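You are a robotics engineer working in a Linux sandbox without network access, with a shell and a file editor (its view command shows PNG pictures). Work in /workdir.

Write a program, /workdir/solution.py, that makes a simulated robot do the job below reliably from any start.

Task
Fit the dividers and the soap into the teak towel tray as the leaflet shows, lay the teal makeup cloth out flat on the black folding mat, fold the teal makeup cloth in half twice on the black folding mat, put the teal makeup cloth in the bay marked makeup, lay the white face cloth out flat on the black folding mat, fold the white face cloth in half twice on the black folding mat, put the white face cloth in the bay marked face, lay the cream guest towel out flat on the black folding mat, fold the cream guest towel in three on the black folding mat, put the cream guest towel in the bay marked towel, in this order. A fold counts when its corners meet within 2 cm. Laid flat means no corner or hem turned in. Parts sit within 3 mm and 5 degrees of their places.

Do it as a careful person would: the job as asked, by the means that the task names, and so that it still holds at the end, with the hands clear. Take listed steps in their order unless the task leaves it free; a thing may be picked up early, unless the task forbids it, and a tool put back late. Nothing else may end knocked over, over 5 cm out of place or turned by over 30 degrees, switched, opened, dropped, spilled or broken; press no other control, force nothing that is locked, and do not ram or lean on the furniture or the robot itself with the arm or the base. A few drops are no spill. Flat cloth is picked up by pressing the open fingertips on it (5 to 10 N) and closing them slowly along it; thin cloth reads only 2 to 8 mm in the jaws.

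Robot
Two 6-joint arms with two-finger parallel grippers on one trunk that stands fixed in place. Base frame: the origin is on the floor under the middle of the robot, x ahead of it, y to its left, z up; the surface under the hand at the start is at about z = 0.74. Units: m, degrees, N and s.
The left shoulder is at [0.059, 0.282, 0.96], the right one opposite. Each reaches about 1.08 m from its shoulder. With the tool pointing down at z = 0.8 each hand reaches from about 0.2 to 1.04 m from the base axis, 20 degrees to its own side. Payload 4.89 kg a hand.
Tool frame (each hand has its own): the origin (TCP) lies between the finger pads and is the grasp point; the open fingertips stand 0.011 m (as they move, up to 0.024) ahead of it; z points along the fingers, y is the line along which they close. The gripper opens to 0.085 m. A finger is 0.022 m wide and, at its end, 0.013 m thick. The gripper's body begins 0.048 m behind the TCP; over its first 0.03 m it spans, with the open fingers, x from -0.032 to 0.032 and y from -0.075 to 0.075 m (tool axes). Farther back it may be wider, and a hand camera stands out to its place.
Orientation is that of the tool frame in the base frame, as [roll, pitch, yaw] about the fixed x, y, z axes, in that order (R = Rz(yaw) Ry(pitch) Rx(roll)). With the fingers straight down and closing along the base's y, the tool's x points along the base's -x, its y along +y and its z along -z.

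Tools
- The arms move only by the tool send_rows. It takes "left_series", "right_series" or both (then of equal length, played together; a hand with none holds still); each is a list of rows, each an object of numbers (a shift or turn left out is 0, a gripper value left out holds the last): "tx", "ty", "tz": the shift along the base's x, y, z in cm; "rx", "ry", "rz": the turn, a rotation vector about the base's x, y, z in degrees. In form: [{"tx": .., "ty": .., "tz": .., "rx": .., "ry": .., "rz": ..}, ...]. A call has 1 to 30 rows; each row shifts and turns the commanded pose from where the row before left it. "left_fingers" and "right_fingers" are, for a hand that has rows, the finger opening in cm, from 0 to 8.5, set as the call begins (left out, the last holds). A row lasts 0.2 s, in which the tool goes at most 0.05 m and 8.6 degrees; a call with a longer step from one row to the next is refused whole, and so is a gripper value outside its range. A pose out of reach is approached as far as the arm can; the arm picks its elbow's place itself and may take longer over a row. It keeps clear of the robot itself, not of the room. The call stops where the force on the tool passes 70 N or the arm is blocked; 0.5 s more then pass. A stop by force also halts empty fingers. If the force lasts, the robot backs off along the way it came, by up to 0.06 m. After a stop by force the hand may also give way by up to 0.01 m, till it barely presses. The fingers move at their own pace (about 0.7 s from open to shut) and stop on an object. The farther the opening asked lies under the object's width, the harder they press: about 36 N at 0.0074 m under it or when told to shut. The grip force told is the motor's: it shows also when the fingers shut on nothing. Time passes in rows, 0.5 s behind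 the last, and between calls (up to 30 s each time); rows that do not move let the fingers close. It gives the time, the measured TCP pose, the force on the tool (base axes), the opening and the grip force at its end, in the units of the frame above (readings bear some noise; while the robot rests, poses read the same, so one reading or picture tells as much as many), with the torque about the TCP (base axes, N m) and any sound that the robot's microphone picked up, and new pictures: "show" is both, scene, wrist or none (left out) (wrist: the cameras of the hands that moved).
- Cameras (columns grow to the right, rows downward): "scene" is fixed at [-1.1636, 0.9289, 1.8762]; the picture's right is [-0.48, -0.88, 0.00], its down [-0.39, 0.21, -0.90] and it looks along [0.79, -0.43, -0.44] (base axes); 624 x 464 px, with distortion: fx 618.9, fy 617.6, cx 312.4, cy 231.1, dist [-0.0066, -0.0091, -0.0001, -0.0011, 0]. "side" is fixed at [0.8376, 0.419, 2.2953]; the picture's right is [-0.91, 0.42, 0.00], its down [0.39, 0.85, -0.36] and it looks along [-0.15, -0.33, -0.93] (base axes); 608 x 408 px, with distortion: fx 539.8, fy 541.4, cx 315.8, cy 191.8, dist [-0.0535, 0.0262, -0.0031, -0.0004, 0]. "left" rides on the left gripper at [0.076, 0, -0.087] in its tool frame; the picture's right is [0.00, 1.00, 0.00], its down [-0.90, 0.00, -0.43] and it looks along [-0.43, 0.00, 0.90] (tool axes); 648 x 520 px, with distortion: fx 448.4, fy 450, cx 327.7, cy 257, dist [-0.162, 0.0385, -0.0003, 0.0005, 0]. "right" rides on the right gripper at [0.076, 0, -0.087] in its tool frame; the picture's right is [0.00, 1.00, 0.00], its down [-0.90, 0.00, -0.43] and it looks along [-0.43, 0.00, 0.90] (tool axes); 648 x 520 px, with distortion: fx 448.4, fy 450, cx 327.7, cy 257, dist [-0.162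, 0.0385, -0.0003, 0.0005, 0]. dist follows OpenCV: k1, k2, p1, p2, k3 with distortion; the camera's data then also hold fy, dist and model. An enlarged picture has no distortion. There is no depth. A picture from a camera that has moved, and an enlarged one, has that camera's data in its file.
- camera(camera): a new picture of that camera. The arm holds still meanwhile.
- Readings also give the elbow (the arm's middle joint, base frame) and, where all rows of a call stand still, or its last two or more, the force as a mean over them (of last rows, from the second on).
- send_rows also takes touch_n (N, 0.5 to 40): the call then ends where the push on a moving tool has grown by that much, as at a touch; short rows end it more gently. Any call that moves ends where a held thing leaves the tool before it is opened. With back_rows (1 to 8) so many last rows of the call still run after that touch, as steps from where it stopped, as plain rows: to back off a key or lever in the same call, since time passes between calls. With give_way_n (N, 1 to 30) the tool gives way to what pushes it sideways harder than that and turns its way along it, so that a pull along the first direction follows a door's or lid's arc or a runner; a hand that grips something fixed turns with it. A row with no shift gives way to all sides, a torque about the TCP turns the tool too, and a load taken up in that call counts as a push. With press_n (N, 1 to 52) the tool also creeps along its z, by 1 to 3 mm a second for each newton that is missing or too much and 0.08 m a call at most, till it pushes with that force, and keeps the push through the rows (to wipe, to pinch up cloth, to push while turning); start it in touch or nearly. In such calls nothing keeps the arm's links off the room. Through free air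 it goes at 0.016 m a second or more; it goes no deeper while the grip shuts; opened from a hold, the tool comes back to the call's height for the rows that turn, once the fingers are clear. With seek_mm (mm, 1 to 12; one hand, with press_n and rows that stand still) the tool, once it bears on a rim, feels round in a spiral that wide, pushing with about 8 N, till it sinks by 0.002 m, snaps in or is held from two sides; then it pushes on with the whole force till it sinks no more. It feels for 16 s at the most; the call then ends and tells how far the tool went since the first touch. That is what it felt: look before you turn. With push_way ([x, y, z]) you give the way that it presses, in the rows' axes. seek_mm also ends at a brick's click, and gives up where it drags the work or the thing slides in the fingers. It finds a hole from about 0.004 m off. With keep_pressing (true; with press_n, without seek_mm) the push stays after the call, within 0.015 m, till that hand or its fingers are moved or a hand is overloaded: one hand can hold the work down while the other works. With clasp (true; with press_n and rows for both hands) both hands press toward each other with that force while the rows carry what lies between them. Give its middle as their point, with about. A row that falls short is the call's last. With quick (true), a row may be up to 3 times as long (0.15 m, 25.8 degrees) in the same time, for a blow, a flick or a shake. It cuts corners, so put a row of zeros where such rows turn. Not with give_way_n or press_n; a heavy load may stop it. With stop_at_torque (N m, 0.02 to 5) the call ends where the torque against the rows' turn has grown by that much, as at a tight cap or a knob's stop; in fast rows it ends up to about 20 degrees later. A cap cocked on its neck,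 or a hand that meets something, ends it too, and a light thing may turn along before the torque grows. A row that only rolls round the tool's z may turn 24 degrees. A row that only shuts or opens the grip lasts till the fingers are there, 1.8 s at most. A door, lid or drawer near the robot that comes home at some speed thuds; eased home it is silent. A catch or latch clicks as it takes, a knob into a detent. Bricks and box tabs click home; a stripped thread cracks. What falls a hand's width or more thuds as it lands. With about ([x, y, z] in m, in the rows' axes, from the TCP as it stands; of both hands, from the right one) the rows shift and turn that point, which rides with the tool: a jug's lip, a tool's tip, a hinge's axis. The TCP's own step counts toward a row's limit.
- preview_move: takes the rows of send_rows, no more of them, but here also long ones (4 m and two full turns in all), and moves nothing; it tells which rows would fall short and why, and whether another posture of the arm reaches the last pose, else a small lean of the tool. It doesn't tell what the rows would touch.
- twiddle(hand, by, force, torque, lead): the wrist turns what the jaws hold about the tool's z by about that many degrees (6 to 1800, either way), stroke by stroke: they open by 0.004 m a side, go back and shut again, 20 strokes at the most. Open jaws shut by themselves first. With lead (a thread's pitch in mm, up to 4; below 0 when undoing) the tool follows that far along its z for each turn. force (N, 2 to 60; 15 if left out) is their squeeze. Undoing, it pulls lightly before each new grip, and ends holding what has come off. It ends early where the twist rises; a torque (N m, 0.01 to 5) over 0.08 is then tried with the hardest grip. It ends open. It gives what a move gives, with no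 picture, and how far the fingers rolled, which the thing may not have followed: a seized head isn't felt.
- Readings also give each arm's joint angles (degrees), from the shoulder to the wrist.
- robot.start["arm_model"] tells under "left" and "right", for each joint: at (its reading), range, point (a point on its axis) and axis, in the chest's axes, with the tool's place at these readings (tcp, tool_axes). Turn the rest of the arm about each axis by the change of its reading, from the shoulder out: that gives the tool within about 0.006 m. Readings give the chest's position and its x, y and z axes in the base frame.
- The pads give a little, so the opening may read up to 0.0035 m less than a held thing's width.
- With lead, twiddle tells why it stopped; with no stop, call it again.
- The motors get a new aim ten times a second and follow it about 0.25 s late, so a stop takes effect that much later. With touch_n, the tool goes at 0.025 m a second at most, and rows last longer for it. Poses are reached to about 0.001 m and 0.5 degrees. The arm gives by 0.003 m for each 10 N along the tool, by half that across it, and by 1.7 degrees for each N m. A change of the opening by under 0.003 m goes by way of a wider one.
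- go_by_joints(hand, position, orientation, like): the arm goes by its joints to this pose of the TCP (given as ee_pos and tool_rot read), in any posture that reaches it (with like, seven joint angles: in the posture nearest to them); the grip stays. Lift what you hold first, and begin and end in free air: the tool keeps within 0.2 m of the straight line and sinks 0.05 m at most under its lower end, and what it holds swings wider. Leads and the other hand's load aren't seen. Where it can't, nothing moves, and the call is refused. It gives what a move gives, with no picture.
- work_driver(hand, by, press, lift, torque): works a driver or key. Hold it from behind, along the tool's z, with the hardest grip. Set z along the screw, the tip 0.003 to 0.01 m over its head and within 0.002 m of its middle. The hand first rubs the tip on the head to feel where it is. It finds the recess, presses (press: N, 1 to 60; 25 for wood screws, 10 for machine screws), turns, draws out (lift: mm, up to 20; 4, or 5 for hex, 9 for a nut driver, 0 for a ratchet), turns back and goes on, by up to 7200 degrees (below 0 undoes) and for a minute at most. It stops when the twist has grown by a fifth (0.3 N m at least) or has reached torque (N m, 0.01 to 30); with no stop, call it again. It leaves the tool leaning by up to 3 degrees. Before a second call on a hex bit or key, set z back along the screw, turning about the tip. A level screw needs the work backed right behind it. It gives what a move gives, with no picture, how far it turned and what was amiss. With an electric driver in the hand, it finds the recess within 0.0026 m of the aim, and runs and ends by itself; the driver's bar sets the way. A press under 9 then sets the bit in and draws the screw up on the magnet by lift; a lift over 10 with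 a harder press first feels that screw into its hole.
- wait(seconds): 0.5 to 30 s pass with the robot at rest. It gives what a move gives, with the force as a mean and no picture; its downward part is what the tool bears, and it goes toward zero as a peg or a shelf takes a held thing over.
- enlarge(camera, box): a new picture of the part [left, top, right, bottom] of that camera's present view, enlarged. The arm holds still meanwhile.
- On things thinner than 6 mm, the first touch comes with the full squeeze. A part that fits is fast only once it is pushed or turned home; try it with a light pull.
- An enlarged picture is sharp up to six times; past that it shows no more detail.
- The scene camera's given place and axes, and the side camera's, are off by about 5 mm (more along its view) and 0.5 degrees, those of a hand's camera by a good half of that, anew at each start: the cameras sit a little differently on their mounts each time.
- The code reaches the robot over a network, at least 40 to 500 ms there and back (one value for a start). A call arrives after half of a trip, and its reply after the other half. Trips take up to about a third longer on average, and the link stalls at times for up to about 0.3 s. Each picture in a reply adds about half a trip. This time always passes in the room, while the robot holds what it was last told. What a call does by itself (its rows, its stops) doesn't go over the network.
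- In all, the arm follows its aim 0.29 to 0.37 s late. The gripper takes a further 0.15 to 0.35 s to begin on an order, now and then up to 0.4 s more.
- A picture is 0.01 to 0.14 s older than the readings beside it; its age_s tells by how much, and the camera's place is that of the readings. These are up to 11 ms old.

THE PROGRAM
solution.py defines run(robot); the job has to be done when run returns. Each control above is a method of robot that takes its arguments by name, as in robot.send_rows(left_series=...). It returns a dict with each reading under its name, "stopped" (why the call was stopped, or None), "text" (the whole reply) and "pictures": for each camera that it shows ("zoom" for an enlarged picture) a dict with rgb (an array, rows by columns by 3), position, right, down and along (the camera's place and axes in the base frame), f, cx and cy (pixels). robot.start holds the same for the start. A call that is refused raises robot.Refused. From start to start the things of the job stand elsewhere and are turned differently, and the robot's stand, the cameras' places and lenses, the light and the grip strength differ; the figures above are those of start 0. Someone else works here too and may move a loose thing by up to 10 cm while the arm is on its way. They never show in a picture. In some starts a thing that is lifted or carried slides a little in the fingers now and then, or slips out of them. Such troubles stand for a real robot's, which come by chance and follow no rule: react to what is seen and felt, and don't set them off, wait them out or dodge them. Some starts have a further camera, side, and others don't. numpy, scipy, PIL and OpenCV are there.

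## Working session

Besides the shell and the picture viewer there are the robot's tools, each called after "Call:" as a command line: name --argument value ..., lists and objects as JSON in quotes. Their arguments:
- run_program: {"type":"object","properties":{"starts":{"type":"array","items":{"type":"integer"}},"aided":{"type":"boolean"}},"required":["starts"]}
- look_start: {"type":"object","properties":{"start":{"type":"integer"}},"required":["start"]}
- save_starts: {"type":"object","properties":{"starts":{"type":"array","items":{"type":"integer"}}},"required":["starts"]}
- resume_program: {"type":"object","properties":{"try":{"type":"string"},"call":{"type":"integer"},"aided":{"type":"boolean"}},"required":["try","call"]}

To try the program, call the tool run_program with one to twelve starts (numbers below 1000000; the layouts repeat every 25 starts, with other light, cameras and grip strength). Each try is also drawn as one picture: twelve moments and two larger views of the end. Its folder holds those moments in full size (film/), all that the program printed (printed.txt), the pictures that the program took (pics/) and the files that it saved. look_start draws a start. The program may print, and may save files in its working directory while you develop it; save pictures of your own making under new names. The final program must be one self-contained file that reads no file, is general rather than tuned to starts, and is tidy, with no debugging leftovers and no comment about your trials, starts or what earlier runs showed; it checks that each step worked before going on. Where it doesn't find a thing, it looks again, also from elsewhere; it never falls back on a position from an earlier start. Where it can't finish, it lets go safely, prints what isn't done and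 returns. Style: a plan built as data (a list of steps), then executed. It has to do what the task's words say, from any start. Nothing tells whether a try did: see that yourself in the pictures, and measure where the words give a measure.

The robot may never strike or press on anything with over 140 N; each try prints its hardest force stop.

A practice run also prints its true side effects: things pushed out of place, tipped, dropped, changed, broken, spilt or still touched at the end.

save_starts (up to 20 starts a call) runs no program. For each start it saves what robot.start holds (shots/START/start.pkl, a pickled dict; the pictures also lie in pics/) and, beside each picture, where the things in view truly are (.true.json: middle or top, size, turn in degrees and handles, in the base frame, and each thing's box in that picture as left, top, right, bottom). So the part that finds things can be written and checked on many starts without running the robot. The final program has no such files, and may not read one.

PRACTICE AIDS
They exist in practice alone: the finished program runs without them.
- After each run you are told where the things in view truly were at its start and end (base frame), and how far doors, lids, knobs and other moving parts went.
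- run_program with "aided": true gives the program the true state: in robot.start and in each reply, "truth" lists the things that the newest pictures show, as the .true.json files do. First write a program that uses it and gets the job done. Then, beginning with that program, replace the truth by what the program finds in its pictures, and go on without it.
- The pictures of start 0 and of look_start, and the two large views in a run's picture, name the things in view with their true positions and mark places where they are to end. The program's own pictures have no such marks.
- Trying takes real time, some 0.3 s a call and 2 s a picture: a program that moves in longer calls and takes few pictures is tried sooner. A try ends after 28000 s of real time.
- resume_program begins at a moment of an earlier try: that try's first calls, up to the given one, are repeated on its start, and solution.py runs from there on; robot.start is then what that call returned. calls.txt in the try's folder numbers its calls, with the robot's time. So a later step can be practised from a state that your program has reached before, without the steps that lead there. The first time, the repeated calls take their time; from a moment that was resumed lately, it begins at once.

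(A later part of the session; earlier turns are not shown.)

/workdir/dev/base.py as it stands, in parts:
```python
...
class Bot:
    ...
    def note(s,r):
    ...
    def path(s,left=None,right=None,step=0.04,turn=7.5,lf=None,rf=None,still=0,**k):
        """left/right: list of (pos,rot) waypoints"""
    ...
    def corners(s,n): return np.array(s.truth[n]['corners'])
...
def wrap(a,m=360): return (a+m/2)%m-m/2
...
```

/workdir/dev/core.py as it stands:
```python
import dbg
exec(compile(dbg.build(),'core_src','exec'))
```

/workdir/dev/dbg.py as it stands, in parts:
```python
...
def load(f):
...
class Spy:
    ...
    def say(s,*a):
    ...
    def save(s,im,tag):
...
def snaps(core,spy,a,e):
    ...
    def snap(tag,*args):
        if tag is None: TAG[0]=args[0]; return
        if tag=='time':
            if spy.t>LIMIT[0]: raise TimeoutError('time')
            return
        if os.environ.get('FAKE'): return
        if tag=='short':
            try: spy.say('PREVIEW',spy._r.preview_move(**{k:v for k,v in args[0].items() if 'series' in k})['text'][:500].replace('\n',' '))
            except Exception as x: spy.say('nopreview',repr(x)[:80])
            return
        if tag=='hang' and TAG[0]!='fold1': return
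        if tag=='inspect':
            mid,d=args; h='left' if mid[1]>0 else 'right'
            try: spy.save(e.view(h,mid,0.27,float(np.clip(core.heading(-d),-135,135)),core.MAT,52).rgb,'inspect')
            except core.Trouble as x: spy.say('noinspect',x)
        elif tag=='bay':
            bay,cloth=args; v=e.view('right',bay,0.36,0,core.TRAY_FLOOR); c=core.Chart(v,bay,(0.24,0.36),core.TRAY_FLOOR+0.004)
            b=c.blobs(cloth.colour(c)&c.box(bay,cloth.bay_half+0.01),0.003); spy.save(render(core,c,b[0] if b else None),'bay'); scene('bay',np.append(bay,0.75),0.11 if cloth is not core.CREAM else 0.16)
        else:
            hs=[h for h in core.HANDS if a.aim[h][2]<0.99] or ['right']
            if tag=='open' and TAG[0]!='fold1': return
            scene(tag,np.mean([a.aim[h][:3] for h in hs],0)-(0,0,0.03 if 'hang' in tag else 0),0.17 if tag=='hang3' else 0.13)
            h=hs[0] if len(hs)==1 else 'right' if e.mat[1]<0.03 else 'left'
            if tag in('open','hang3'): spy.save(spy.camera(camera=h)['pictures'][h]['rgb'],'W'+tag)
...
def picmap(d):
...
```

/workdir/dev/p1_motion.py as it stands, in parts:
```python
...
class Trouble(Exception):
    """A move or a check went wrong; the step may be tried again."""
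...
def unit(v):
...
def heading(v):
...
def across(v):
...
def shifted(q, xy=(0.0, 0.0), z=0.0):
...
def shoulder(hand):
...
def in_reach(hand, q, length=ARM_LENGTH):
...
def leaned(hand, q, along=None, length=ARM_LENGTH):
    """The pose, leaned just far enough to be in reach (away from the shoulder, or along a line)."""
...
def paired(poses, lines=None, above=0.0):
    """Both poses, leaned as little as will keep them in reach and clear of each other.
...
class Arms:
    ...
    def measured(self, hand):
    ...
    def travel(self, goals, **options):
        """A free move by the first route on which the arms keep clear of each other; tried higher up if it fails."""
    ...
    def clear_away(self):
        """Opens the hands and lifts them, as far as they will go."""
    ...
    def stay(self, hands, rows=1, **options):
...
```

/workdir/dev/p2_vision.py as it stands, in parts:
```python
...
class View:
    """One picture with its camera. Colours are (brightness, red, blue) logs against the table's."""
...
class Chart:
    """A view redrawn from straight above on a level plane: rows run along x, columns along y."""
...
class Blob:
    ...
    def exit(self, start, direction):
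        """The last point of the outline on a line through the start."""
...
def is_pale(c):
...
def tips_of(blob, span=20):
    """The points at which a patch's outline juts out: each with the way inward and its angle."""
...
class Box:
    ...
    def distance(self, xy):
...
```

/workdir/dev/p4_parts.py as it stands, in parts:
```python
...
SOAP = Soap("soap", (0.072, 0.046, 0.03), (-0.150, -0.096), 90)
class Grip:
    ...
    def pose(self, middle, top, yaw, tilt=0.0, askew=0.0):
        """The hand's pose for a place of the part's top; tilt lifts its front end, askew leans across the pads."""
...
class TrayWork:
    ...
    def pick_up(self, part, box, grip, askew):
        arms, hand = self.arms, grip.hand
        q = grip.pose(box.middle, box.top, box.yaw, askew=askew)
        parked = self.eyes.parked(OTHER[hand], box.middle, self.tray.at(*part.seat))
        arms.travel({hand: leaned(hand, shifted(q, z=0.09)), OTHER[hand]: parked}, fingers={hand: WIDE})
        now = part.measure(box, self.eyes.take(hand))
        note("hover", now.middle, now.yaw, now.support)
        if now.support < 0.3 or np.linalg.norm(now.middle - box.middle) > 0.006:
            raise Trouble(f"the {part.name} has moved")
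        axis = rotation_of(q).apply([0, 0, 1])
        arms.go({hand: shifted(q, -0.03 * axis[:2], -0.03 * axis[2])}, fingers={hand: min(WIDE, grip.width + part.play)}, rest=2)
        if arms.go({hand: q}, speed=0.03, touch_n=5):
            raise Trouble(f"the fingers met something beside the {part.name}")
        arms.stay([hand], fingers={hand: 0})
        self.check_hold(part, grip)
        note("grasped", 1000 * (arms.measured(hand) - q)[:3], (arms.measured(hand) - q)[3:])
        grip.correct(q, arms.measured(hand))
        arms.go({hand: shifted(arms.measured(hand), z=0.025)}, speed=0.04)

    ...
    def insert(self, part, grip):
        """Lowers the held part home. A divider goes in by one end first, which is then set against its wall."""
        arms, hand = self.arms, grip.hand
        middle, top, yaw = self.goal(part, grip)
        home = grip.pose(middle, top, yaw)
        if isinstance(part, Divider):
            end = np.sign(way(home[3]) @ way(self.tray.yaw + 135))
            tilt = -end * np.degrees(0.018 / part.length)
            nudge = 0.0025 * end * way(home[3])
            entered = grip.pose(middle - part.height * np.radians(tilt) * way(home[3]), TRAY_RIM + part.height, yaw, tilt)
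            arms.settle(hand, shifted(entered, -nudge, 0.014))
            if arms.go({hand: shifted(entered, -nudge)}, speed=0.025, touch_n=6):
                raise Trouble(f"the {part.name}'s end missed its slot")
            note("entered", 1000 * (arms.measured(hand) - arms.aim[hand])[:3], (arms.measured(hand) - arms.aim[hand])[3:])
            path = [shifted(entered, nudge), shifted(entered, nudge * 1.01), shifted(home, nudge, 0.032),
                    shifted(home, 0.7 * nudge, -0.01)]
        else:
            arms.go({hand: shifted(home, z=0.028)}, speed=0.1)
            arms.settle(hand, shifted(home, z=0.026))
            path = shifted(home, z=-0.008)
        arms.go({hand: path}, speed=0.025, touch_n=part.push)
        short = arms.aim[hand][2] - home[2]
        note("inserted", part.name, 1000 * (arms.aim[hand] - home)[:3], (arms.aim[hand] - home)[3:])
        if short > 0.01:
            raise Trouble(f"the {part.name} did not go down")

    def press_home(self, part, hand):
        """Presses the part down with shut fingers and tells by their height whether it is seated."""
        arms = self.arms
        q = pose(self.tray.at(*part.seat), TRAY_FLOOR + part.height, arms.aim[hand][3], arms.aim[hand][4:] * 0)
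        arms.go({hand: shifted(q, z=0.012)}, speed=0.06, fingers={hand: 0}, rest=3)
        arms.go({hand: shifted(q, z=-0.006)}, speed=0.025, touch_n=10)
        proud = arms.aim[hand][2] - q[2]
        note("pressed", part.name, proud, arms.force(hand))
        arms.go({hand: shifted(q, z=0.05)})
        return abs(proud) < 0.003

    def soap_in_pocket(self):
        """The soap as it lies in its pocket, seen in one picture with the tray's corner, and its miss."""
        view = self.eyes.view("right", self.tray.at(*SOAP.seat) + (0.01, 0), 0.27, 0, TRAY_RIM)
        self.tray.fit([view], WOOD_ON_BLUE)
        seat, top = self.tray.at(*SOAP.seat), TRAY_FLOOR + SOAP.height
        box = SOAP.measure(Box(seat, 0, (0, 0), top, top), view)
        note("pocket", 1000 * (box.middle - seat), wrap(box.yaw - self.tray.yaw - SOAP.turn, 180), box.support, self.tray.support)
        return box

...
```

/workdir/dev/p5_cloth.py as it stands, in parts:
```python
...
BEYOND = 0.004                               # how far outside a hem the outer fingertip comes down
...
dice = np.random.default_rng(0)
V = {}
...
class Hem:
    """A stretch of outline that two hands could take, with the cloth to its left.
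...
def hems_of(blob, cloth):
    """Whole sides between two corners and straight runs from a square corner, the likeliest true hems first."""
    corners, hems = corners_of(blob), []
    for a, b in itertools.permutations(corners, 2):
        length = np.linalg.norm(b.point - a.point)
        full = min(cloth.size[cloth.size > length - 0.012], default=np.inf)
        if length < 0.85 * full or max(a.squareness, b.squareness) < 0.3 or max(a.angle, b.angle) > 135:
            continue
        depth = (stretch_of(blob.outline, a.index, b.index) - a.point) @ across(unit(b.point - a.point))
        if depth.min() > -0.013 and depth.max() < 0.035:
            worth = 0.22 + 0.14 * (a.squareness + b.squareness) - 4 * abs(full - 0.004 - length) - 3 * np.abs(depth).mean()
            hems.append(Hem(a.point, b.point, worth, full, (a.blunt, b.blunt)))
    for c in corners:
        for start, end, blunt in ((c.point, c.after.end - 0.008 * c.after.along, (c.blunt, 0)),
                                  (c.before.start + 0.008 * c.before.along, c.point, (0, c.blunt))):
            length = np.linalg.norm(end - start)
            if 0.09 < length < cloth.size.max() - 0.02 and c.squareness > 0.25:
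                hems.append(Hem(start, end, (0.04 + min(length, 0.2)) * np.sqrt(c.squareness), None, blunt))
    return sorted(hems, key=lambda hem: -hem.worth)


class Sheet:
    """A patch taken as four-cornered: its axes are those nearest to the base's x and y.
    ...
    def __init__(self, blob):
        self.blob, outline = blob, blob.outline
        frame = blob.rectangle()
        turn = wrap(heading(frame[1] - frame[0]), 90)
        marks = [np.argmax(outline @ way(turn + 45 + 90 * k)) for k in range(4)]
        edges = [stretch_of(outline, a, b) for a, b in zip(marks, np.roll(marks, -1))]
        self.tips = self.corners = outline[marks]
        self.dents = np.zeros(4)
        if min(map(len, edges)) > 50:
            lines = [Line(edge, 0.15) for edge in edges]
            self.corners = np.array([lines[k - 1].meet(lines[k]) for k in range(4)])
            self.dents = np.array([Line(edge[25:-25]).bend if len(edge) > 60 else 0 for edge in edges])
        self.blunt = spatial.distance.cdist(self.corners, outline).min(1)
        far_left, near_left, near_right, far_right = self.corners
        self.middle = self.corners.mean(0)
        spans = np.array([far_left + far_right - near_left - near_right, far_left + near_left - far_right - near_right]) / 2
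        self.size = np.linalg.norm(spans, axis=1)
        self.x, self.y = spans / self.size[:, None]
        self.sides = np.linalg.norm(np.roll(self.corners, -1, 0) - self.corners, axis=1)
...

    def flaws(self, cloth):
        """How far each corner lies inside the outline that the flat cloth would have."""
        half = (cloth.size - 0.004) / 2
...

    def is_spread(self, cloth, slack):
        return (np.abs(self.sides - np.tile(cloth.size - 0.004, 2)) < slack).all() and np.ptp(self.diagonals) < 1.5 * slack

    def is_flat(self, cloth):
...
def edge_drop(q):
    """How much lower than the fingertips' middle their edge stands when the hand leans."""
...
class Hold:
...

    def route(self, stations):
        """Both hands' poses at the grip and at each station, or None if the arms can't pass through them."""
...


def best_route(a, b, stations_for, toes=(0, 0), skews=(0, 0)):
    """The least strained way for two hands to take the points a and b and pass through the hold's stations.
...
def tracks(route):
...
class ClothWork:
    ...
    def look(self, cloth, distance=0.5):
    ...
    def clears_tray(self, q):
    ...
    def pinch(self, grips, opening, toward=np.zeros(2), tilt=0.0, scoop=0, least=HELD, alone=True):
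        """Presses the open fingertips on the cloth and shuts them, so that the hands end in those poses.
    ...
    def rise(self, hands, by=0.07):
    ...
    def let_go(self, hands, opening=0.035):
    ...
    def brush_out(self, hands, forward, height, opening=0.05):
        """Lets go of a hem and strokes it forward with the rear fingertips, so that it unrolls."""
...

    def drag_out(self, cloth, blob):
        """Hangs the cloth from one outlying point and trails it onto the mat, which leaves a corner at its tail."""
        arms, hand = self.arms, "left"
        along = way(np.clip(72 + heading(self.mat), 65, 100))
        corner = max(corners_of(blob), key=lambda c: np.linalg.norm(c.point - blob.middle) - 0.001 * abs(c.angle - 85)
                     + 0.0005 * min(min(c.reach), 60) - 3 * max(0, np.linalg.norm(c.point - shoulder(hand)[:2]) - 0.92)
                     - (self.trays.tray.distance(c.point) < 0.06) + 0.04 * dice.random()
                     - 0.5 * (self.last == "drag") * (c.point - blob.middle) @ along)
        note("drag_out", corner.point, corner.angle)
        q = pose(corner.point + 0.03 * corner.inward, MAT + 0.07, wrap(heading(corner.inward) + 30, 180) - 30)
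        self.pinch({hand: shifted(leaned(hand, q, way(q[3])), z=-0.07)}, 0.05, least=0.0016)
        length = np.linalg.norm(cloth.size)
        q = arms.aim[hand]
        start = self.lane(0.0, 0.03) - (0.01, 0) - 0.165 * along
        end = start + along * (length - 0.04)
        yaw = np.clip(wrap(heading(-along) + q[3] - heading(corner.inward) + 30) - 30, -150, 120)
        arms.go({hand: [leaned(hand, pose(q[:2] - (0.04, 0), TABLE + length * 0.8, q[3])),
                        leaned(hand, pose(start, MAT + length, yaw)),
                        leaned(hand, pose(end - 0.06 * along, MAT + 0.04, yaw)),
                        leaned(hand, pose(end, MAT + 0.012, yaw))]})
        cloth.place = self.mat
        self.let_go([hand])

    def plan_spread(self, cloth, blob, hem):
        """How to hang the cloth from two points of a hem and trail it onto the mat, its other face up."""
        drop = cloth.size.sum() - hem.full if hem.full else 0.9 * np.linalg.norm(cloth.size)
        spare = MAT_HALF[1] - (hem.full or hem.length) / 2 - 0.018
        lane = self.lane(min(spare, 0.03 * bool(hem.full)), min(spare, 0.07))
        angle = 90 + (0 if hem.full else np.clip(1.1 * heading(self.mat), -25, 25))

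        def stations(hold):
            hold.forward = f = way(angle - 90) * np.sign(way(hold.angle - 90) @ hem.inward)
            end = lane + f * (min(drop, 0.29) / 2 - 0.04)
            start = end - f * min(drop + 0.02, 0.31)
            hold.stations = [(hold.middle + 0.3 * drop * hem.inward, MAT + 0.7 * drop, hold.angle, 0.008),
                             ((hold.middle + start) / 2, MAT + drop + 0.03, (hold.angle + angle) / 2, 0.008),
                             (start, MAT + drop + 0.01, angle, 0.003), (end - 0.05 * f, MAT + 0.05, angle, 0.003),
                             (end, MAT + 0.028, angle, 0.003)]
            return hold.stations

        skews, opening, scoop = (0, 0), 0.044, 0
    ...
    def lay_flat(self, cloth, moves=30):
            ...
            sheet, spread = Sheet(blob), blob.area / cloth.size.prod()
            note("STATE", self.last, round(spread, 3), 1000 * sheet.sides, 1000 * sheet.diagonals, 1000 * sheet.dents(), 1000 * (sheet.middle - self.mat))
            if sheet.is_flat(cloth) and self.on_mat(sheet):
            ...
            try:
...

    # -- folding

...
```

View /workdir/v/a.png

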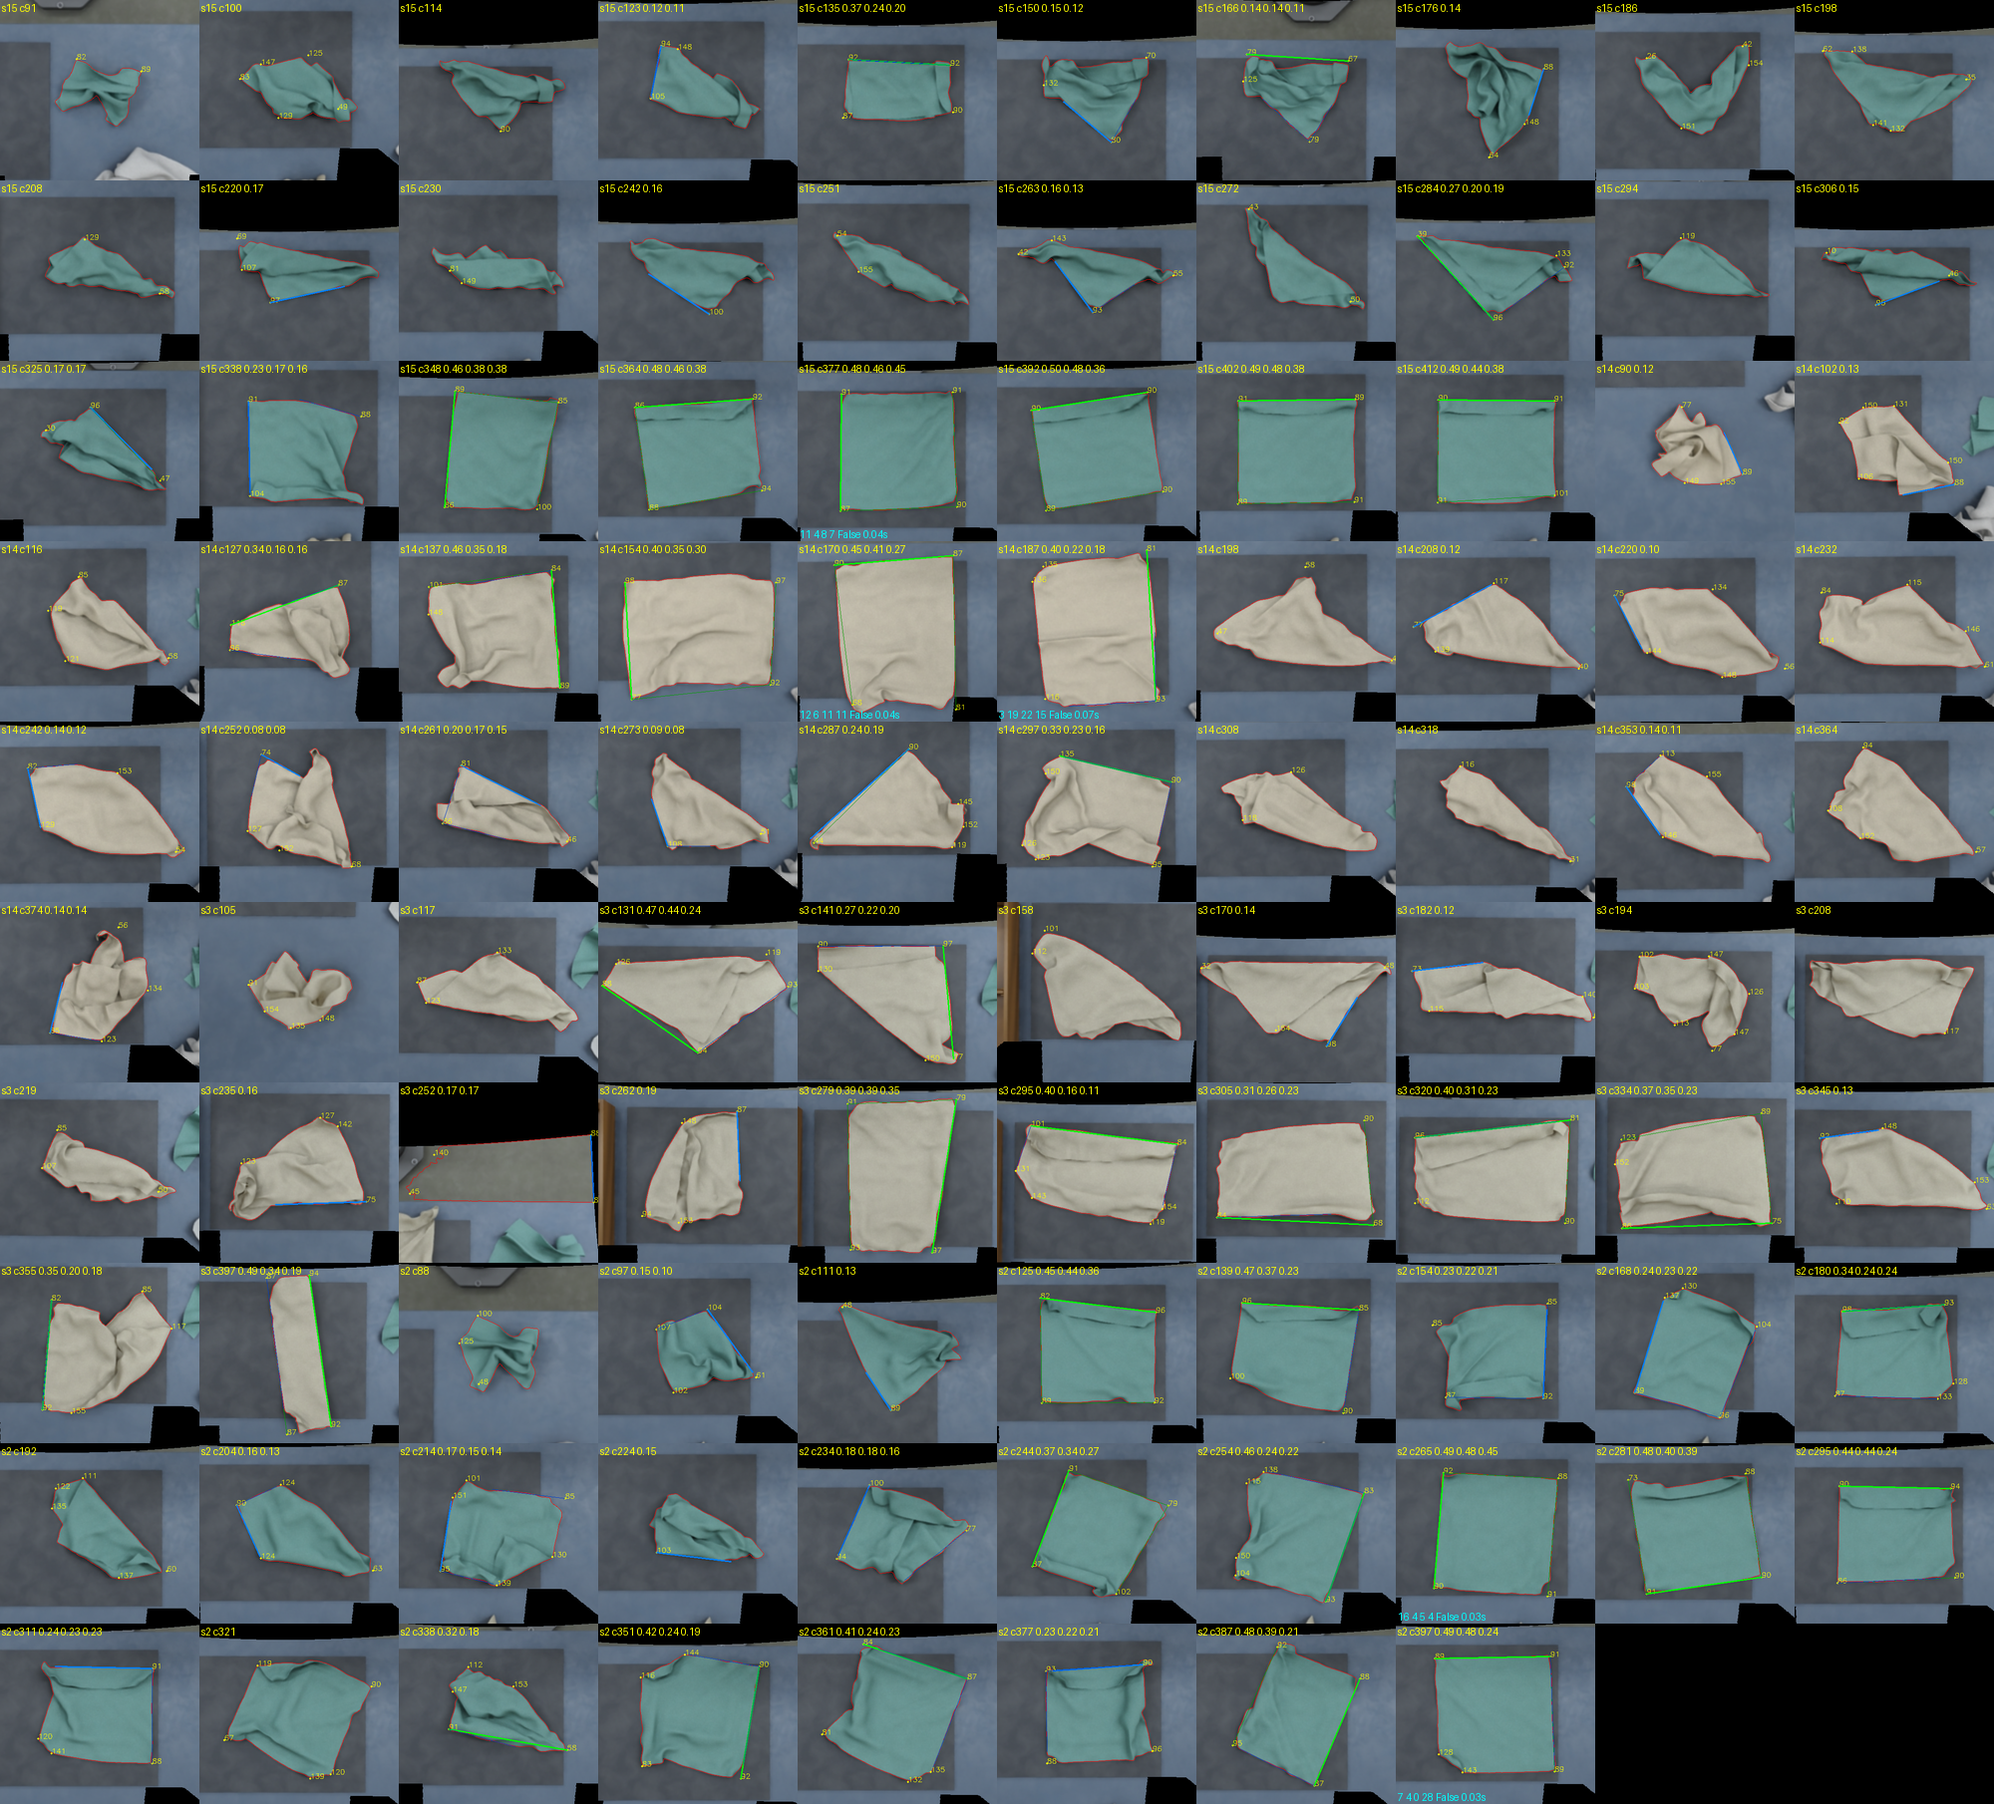

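```bash
cd /workdir; python - <<'E'
s=open('dev/p5_cloth.py').read()
a=s.index('    for c in corners:\n        for start, end, blunt'); b=s.index('    return sorted(hems, key=lambda hem: -hem.worth)')
s=s[:a]+'''    for c in corners:
        for step in (1, -1) if c.squareness > 0.25 else ():
            points = np.roll(blob.outline, -c.index, 0)[::step][int(2000 * c.blunt):int(1000 * cloth.size.max()) - 20] - c.point
            run = next((n for n in range(30, len(points), 3) if np.abs(points[:n] @ across(unit(points[n]))).max() > 0.008), len(points))
            end = points[run - 12]
            if np.linalg.norm(end) > 0.09:
                worth = (0.04 + min(np.linalg.norm(end), 0.2)) * np.sqrt(c.squareness)
                hems.append(Hem(*(c.point, c.point + end)[::step], worth, None, (c.blunt, 0)[::step]))
'''+s[b:]

a=s.index('    def flaws(self, cloth):'); b=s.index('    def is_spread')
s=s[:a]+s[b:]
s=s.replace("self.tips = self.corners = outline[marks]","self.corners = outline[marks]")

a=s.index('    def drag_out'); b=s.index('    # -- folding')
s=s[:a]+'''    def drag_out(self, cloth, blob):
        """Hangs the cloth from one outlying point and trails it onto the mat, which leaves a corner at its tail."""
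        arms, hand = self.arms, "left"
        along = way(np.clip(72 + heading(self.mat), 65, 100))

        def worth(tip):
            point, _, angle = tip
            return (np.linalg.norm(point - blob.middle) - 0.001 * abs(angle - 85) + 0.04 * dice.random()
                    - 3 * max(0, np.linalg.norm(point - shoulder(hand)[:2]) - 0.92) - (self.trays.tray.distance(point) < 0.06)
                    - 0.5 * (self.last == "drag") * (point - blob.middle) @ along)

        point, inward, _ = max(tips_of(blob), key=worth)
        note("drag_out", point)
        q = pose(point + 0.036 * inward, MAT + 0.07, wrap(heading(inward) + 30, 180) - 30)
        self.pinch({hand: shifted(leaned(hand, q, way(q[3])), z=-0.07)}, 0.05, least=0.0016)
        length = np.linalg.norm(cloth.size)
        q = arms.aim[hand]
        start = self.lane(0.0, 0.03) - (0.01, 0) - 0.165 * along
        end = start + along * (length - 0.04)
        yaw = np.clip(wrap(heading(-along) + q[3] - heading(inward) + 30) - 30, -150, 120)
        arms.go({hand: [leaned(hand, pose(q[:2] - (0.04, 0), TABLE + length * 0.8, q[3])),
                        leaned(hand, pose(start, MAT + length, yaw)),
                        leaned(hand, pose(end - 0.06 * along, MAT + 0.04, yaw)),
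                        leaned(hand, pose(end, MAT + 0.012, yaw))]})
        cloth.place = self.mat
        self.let_go([hand])

    def plan_spread(self, cloth, blob, hem, lengthwise):
        """How to hang the cloth from two points of a hem and trail it onto the mat, its other face up.

        It is trailed along the mat's length or across it."""
        drop = cloth.size.sum() - hem.full if hem.full else 0.9 * np.linalg.norm(cloth.size)
        spare = 0 if lengthwise else MAT_HALF[1] - (hem.full or hem.length) / 2 - 0.018
        lane = self.lane(min(spare, 0.03 * bool(hem.full)), min(spare, 0.07))
        turn = 0 if hem.full else np.clip(1.1 * heading(self.mat), -25, 25)
        laid = drop if lengthwise else min(drop, 0.29)

        def stations(hold):
            sense = np.sign(way(hold.angle - 90) @ hem.inward)
            angle = 90 + (90 * sense if lengthwise else turn)
            hold.forward = f = way(angle - 90) * sense
            end = lane + f * (laid / 2 - 0.04)
            start = end - f * min(drop + 0.02, 0.31)
            hold.stations = [(hold.middle + 0.3 * drop * hem.inward, MAT + 0.7 * drop, hold.angle, 0.008),
                             ((hold.middle + start) / 2, MAT + drop + 0.03, (hold.angle + angle) / 2, 0.008),
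                             (start, MAT + drop + 0.01, angle, 0.003), (end - 0.05 * f, MAT + 0.05, angle, 0.003),
                             (end, MAT + (0.01 if hem.full else 0.028), angle, 0.003)]
            return hold.stations

        opening = 0.034 if hem.worth else 0.044
        insets = [max(V["inset"] if hem.full else np.clip(0.1 * hem.length, 0.013, 0.024), 1.4 * blunt + 0.012) for blunt in hem.blunt]
        ends = [hem.start + insets[0] * hem.along, hem.end - insets[1] * hem.along]
        if hem.worth:
            ends = [blob.exit(p + 0.02 * hem.inward, -hem.inward) + (opening / 2 - BEYOND) * hem.inward for p in ends]
        hold, route = best_route(*ends, stations)
        if not all(self.clears_tray(q) for q in route[0].values()):
            raise Trouble("the hem lies too near the tray")
        hold.opening = opening
        hold.give = 0.08 if hem.worth is None else hem.full - 0.006 - hem.length if hem.full else 0
        return hold, route

    def spread(self, cloth, hem, hold, route):
        arms = self.arms
        note("spread", hem.start, hem.end, round(hem.length, 3), hem.full, round(hold.angle), {h: round(t) for h, t in hold.twists.items()}, hold.forward, V)
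        self.pinch(route[0], hold.opening, hem.inward, 1.5 * bool(hem.worth))
        cloth.place = self.mat
        slack = hold.give > 0.012
        if slack:
            arms.go(route[1])
            apart = {h: shifted(q, SIDE[h] * way(hold.angle) * (hold.give + 0.008) / 2) for h, q in route[1].items()}
            if all(in_reach(h, q) for h, q in apart.items()):
                taut = arms.go(apart, speed=0.015, touch_n=2.5)
                before, hold.span = hold.span, np.linalg.norm((arms.aim["left"] - arms.aim["right"])[:2]) - 0.004 * taut
                note("stretched", taut, before, hold.span, hold.give)
                route = hold.route(hold.stations) or route
        arms.go(tracks(route[1 + slack:4]), rest=3)
        arms.go(tracks(route[4:]), speed=0.16)
        self.led = hold.forward
        if hem.full:
            self.brush_out(HANDS, hold.forward, 0.0075)
        else:
            self.let_go(HANDS, 0.05)

    def unfold(self, cloth, blob, afresh):
        """One move that should leave the cloth flatter; returns its kind."""
        V.update(inset=[0.024, 0.036][dice.integers(2)])
        V["tag"] = f"par{round(1000 * V['inset'])}"
        hems = hems_of(blob, cloth)
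        for hem in hems:
            hem.worth += 0.04 * dice.random() + 0.08 * ((hem.full or 0) > cloth.size[0])
            if self.led is not None:
                hem.worth += -0.35 * (hem.inward @ self.led < -0.7) + 0.04 * (bool(hem.full) and hem.inward @ self.led > 0.7)
        hems = [hem for hem in sorted(hems, key=lambda hem: -hem.worth) if hem.worth > 0.11][:6]
        far = max(itertools.combinations([point + 0.01 * inward for point, inward, _ in tips_of(blob)], 2),
                  key=lambda pair: np.linalg.norm(pair[0] - pair[1]) + 0.03 * dice.random(), default=None)
        if far and np.linalg.norm(far[0] - far[1]) > 0.2 and self.last != "stretch":
            hems.append(Hem(*far, None))
        for hem in () if afresh else hems:
            for lengthwise in (True, False)[hem.full is None or hem.full == cloth.size[1]:]:
                try:
                    hold, route = self.plan_spread(cloth, blob, hem, lengthwise)
                except Trouble:
                    note("no route", hem.start, hem.end, lengthwise)
                    continue
                self.spread(cloth, hem, hold, route)
                return "whole" if hem.full else "part" if hem.worth else "stretch"
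        self.led = None
        self.drag_out(cloth, blob)
        return "drag"

    def smooth(self, sheet, corner):
        """Pins the cloth's middle with one hand and strokes a corner outward with the other."""
        arms = self.arms
        out = unit(corner - sheet.middle)
        hand = "left" if out[1] > 0 else "right"
        pin, yaw = OTHER[hand], wrap(heading(out), 180)
        starts = paired({hand: pose(corner - 0.07 * out, MAT, yaw), pin: pose(sheet.middle - 0.06 * out, MAT, yaw)}, above=0.05)
        if not starts:
            raise Trouble("the two hands can't reach the corner")
        end = leaned(hand, shifted(starts[hand], 0.085 * out))
        note("smooth", corner, V["iron"], [q[3:] for q in starts.values()])
        starts = {h: shifted(q, z=edge_drop(q)) for h, q in starts.items()}
        arms.travel({h: shifted(q, z=0.05) for h, q in starts.items()}, fingers={h: 0 for h in HANDS})
        arms.go({h: shifted(q, z=0.004) for h, q in starts.items()}, speed=0.1)
        arms.stay([pin], 4, press_n=12, keep_pressing=True)
        arms.stay([hand], 3, press_n=V["iron"])
        arms.go({hand: np.r_[end[:2], arms.aim[hand][2], end[3:]]}, speed=0.04, press_n=V["iron"])
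        self.rise(HANDS, 0.05)

    def on_mat(self, sheet):
        return (np.abs(sheet.corners - self.mat) < MAT_HALF + 0.008).all()

    def lay_flat(self, cloth, moves=30):
        self.last, self.led, best, stalls, smoothed = None, None, 0.0, 0, 0
        for move in range(moves):
            blob = self.look(cloth)
            sheet, spread = Sheet(blob), blob.area / cloth.size.prod()
            note("STATE", self.last, round(spread, 3), 1000 * sheet.sides, 1000 * sheet.diagonals, 1000 * sheet.dents, 1000 * sheet.blunt, 1000 * (sheet.middle - self.mat))
            if sheet.is_flat(cloth) and self.on_mat(sheet):
                return
            if move > 8 and sheet.is_spread(cloth, 0.012) and sheet.blunt.max() < 0.014 and self.on_mat(sheet):
                return
            snap("time")
            if spread > best + 0.04 or spread > 0.8 or self.last == "drag":
                best, stalls = spread, 0
            try:
                flawed = (sheet.blunt > 0.0055) | (np.maximum(sheet.dents, np.roll(sheet.dents, 1)) > 0.008)
                if spread > 0.88 and sheet.is_spread(cloth, 0.02) and self.on_mat(sheet) and flawed.any() and smoothed < 2:
                    smoothed += 1
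                    V["iron"] = [2.5, 6][dice.integers(2)]
                    for corner in sheet.corners[flawed]:
                        self.smooth(sheet, corner)
                    self.last = "iron"
                else:
                    self.last, smoothed = self.unfold(cloth, blob, stalls >= 4 or np.linalg.norm(blob.middle - self.mat) > 0.23), 0
                stalls += 1
                snap(None, self.last)
            except Trouble as trouble:
                note("TROUBLE", trouble)
                snap(None, "fail")
                stalls += 0.5
                self.arms.clear_away()
        raise Trouble(f"the {cloth.name} won't lie flat")

'''+s[b:]
s=s.replace("sheet.dents()","sheet.dents")
s=s.replace('''    def route(self, stations):''','''    def route(self, stations):''')
open('dev/p5_cloth.py','w').write(s)

s=open('dev/p4_parts.py').read()
s=s.replace('''        if now.support < 0.3 or np.linalg.norm(now.middle - box.middle) > 0.006:
            raise Trouble(f"the {part.name} has moved")
''','''        shift = now.middle - box.middle
        if now.support < 0.3 or abs(shift @ way(box.yaw + 90)) > 0.006 or abs(shift @ way(box.yaw)) > 0.004 + 0.04 * part.length:
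            raise Trouble(f"the {part.name} has moved")
        if part is SOAP:
            q = shifted(q, shift)
''')
s=s.replace("short = arms.aim[hand][2] - home[2]","short = arms.measured(hand)[2] - home[2]")
s=s.replace('''        arms.go({hand: shifted(q, z=-0.006)}, speed=0.025, touch_n=10)
        proud = arms.aim[hand][2] - q[2]''','''        arms.go({hand: shifted(q, z=-0.008)}, speed=0.025, touch_n=10)
        proud = arms.measured(hand)[2] - q[2]''')
s=s.replace('''        note("pocket", ''','''        snap("truth", "green bath soap")
        note("pocket", ''')
open('dev/p4_parts.py','w').write(s)
s=open('dev/dbg.py').read()
s=s.replace("        if tag=='short':","        if tag=='truth':\n            spy.say('TRUTH',[{k:v for k,v in t.items() if k!='box'} for n,t in spy.truth.items() if n in args or 'bay' in n]); return\n        if tag=='short':")
open('dev/dbg.py','w').write(s)
E
cat /tmp/fk3.py; cat dev/fake.py; grep -n "pocket" -B3 runs/020_start*/log.txt | grep -A3 -B3 '100.5' | cut -c1-200
```

```text
import sys,os; sys.path[:0]=['/workdir/dev','/workdir']; os.environ['FAKE']=os.environ['NORIGID']='1'
import fake,solution,core,dbg,glob,numpy as np,truth,time
s=dbg.layout(); T=truth.things(s); m=np.array(T.get('black folding mat',{'top':[.545,.03]})['top'][:2])
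def cal(e): e.mat=m
core.Eyes.calibrate=cal
def ft(t): t.tray=core.Box(m+(0.043,-0.38),0,core.TRAY_HALF,core.TABLE,core.TRAY_RIM)
core.TrayWork.find_tray=ft
rng=np.random.default_rng(s); cnt={}
def look(w,cloth,distance=0.5):
    k=cnt[cloth.name]=cnt.get(cloth.name,-1)+1
    t=w.mat; half=cloth.size/2; yaw=rng.normal(0,3); off=rng.normal(0,0.006,2); tag=dbg.TAG[0]; side=1 if m[1]<0.03 else -1
    if k==0: t=m+{'t':(-0.04,0.33),'w':(0.17,0.39),'c':(0.27,0.13)}[cloth.name[0]]; half=np.array([0.08,0.06])
    elif k==1: half=np.array([0.07,0.1]); yaw=rng.uniform(0,90)
    elif k==2: half=np.array([0.125,0.06]); off=w.lane(0.03,0.07)-m
    elif k==3 or tag=='heap': half=half*0.95; off=w.lane(0.03,0.04)-m
    elif tag=='fold1': half=np.array([0.123,0.062]); off=w.lane(0.03,0.06)-m
    elif tag in('fold2','pick','fold3'):
        half,off=(np.array([0.123,0.055]),np.array([0,side*0.108])) if cloth is core.CREAM else (np.array([0.062,0.062]),w.lane(0.03,0.06)-m-0.06*core.X*w.crease[0]*(w.crease[0]>0))
    else: off=(w.lane(0.03,0.04)-m)*(0.3 if cloth is core.CREAM else 1)
    w.arms.travel({'left':core.lookout('left',t,distance),'right':w.eyes.parked('right')})
    c=core.Chart.__new__(core.Chart); c.cell=0.001; c.origin=t-(0.24,0.36); c.xy=c.origin+0.001*np.moveaxis(np.mgrid[:480,:720],0,-1); c.seen=np.ones((480,720),bool)
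    return c.blobs(c.box(t+off,half,yaw),0.004)[0]
core.ClothWork.look=look
r=fake.Fake(s); o=r.send_rows; r.send_rows=lambda **k: dict(o(**k),stopped=None)
t0=time.time(); solution.run(r); print(s,m,'noroute',open('log.txt').read().count('no route'),'t',r.s['time_s'],'cpu',round(time.time()-t0))
"""kinematic stand-in to catch Python errors before a real try"""
import pickle,numpy as np,glob,dbg,json
from scipy.spatial.transform import Rotation as R
class Fake:
    class Refused(Exception): pass
    def __init__(s,st,pics=()):
        s.start=pickle.load(open(f'/workdir/shots/{st}/start.pkl','rb')); s.s={k:v for k,v in s.start.items() if k!='pictures'}
        s.start['truth']=[t for f in glob.glob(f'/workdir/shots/{st}/pics/*.true.json') for t in json.load(open(f))['things']]
        s.pics=list(pics); s.i=0; s.s['text']=''
    def send_rows(s,**k):
        for h in('left','right'):
            rows=k.get(h+'_series',[]); assert len(rows)<=30
            p=np.array(s.s[h+'_ee_pos']); Q=R.from_euler('xyz',s.s[h+'_tool_rot'],degrees=True)
            for r in rows:
                t=np.array([r['tx'],r['ty'],r['tz']])/100; w=np.array([r['rx'],r['ry'],r['rz']])
                assert np.linalg.norm(t)<=0.05*(3 if k.get('quick') else 1) and np.linalg.norm(w)<=8.6*(3 if k.get('quick') else 1),(t,w)
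                p=p+t; Q=R.from_rotvec(w,degrees=True)*Q
            if h+'_fingers' in k: assert rows; s.s[h+'_grip_width']=max(k[h+'_fingers']/100,0.002)
            s.s[h+'_ee_pos']=p.round(4).tolist(); s.s[h+'_tool_rot']=Q.as_euler('xyz',degrees=True).tolist()
        s.s['time_s']=round(s.s['time_s']+0.8+0.2*len(k.get('left_series',k.get('right_series'))),1)
        return dict(s.s,stopped='as much as was asked' if 'touch_n' in k else None)
    def camera(s,camera):
        p=dbg.load(s.pics[s.i%len(s.pics)]); s.i+=1
        return dict(pictures={camera:p},stopped=None,text='')
runs/020_start3/log.txt-133-89 t=163.2 (1) 3  R [0.485,-0.4476,0.8124] [-180,0,-180] F[0.0,0.4,-0.2] w0.0811 g0.0 
runs/020_start3/log.txt-134-90 t=165.0 (1) 4 {'right_fingers': 8.5} L [0.4026,0.45,1.0435] [-180,0,120] F[0.5,-0.2,0.7] w0.0849 g0.0 R [0.5492,-0.444,0.9573] [-180,-15,180] F[1.3,0.2,0.3] w0.0854 g0.1
runs/020_start3/log.txt-135-91 camera {'camera': 'right'}
runs/020_start3/log.txt:136:# pocket [-100.5  -57. ] -5.125800231021074 0.0 1.0
--
runs/020_start4/log.txt-125-84 t=170.5 (1) 3  R [0.5375,-0.545,0.8133] [-180,0,180] F[0.0,0.3,0.1] w0.0814 g0.1 
runs/020_start4/log.txt-126-85 t=172.3 (1) 4 {'right_fingers': 8.5} L [0.4445,0.3496,1.0456] [180,0,120] F[-0.7,-0.1,0.7] w0.0854 g0.0 R [0.5961,-0.5437,0.9597] [-180,-14,-180] F[-0.4,-1.2,-0.8] w0.08
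```

```bash
cd /workdir; cat > /tmp/pk.py <<'E'
import sys; sys.path.insert(0,'/workdir/dev')
import core,dbg,numpy as np,re
from core import *
from PIL import Image
ims=[]
for s in (0,1,3,15):
    d=f'runs/020_start{s}'; pm=dbg.picmap(d); n=0
    for l in open(d+'/log.txt'):
        w=l.split()
        if w[0].isdigit(): n=int(w[0])
        if l.startswith('# pocket'): break
    p=dbg.load(pm[n]); v=View(p); ims.append(p['rgb'])
    a=p['along']; mid=(p['position']+a*(0.776-p['position'][2])/a[2])[:2]
    c=Chart(v,mid,(0.15,0.15),0.776,0.0015); print(s,n,np.median(v.colour.reshape(-1,3),0), ((c.red<0)&(c.blue<-0.14)).sum(), is_pale(c).sum(), np.quantile(c.red[c.seen],[0.005,0.02]))
Image.fromarray(np.hstack(ims)).resize((2000,400)).save('v/a.png')
E
python /tmp/pk.py
```

```text
0 102 [-0.16716266  0.12500393 -0.20263457] 487 4553 [-0.16329122 -0.02604402]
1 114 [-0.17824244  0.12832987 -0.2017765 ] 503 7491 [-0.14976485 -0.03210079]
3 91 [-0.19322515  0.17745388 -0.2236185 ] 576 5562 [-0.15634329 -0.02256882]
15 87 [-0.18160415  0.1446023  -0.22983372] 497 3925 [-0.17922112 -0.02582038]
```

View /workdir/v/a.png

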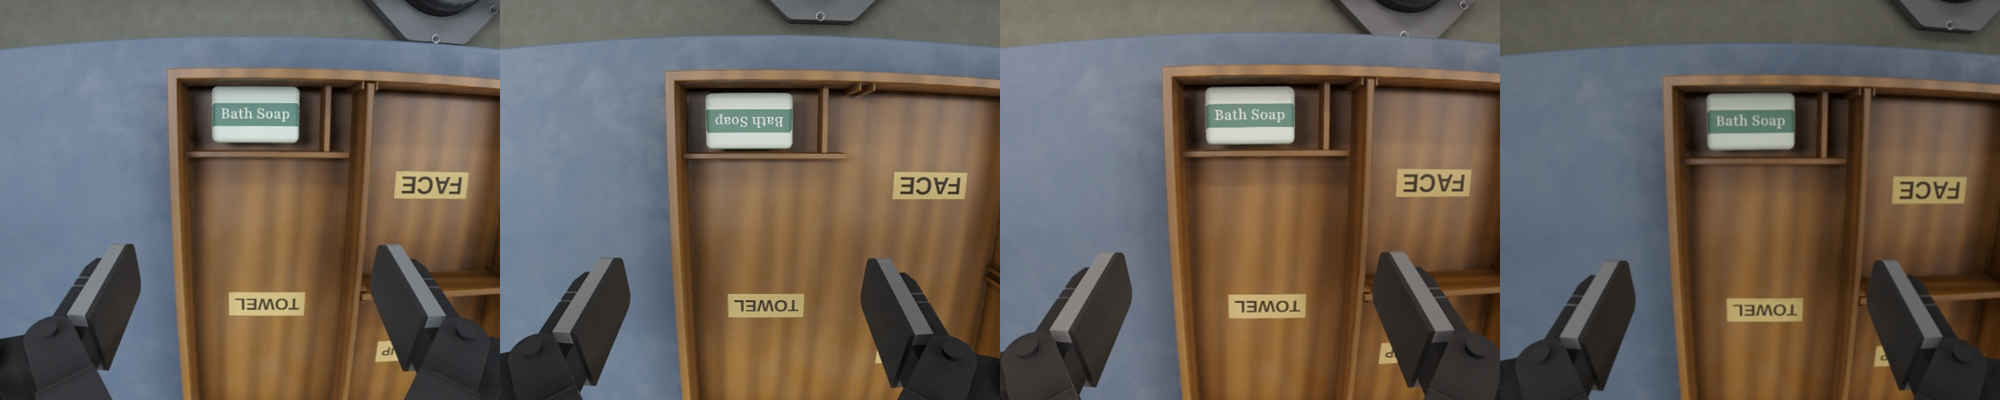

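```bash
cd /workdir; ls v | head -50; ls shots | head -30; ls pics | head
```

```text
a.png
b.png
load.txt
0
1
10
11
12
13
14
15
16
17
18
19
2
20
21
22
23
24
3
4
5
6
7
8
9
```

```bash
cd /workdir; ls runs/020_start7/pics | head -8; python - <<'E'
import json,glob,pickle,numpy as np
from PIL import Image
out=[]
for f in sorted(glob.glob('shots/*/pics/*.true.json')):
    for t in json.load(open(f))['things']:
        if t['name']=='leaflet': b=t['box']; out.append(((b[2]-b[0])*(b[3]-b[1]),f,b))
out.sort(reverse=True); print(out[:5])
print(json.load(open('shots/0/pics/000_scene.true.json')) if glob.glob('shots/0/pics/000_scene.true.json') else glob.glob('shots/0/pics/*'))
E
```

```text
000_left.json
000_left.png
000_right.json
000_right.png
000_scene.json
000_scene.png
000_side.json
000_side.pngTraceback (most recent call last):
  File "<stdin>", line 6, in <module>
KeyError: 'box'
```

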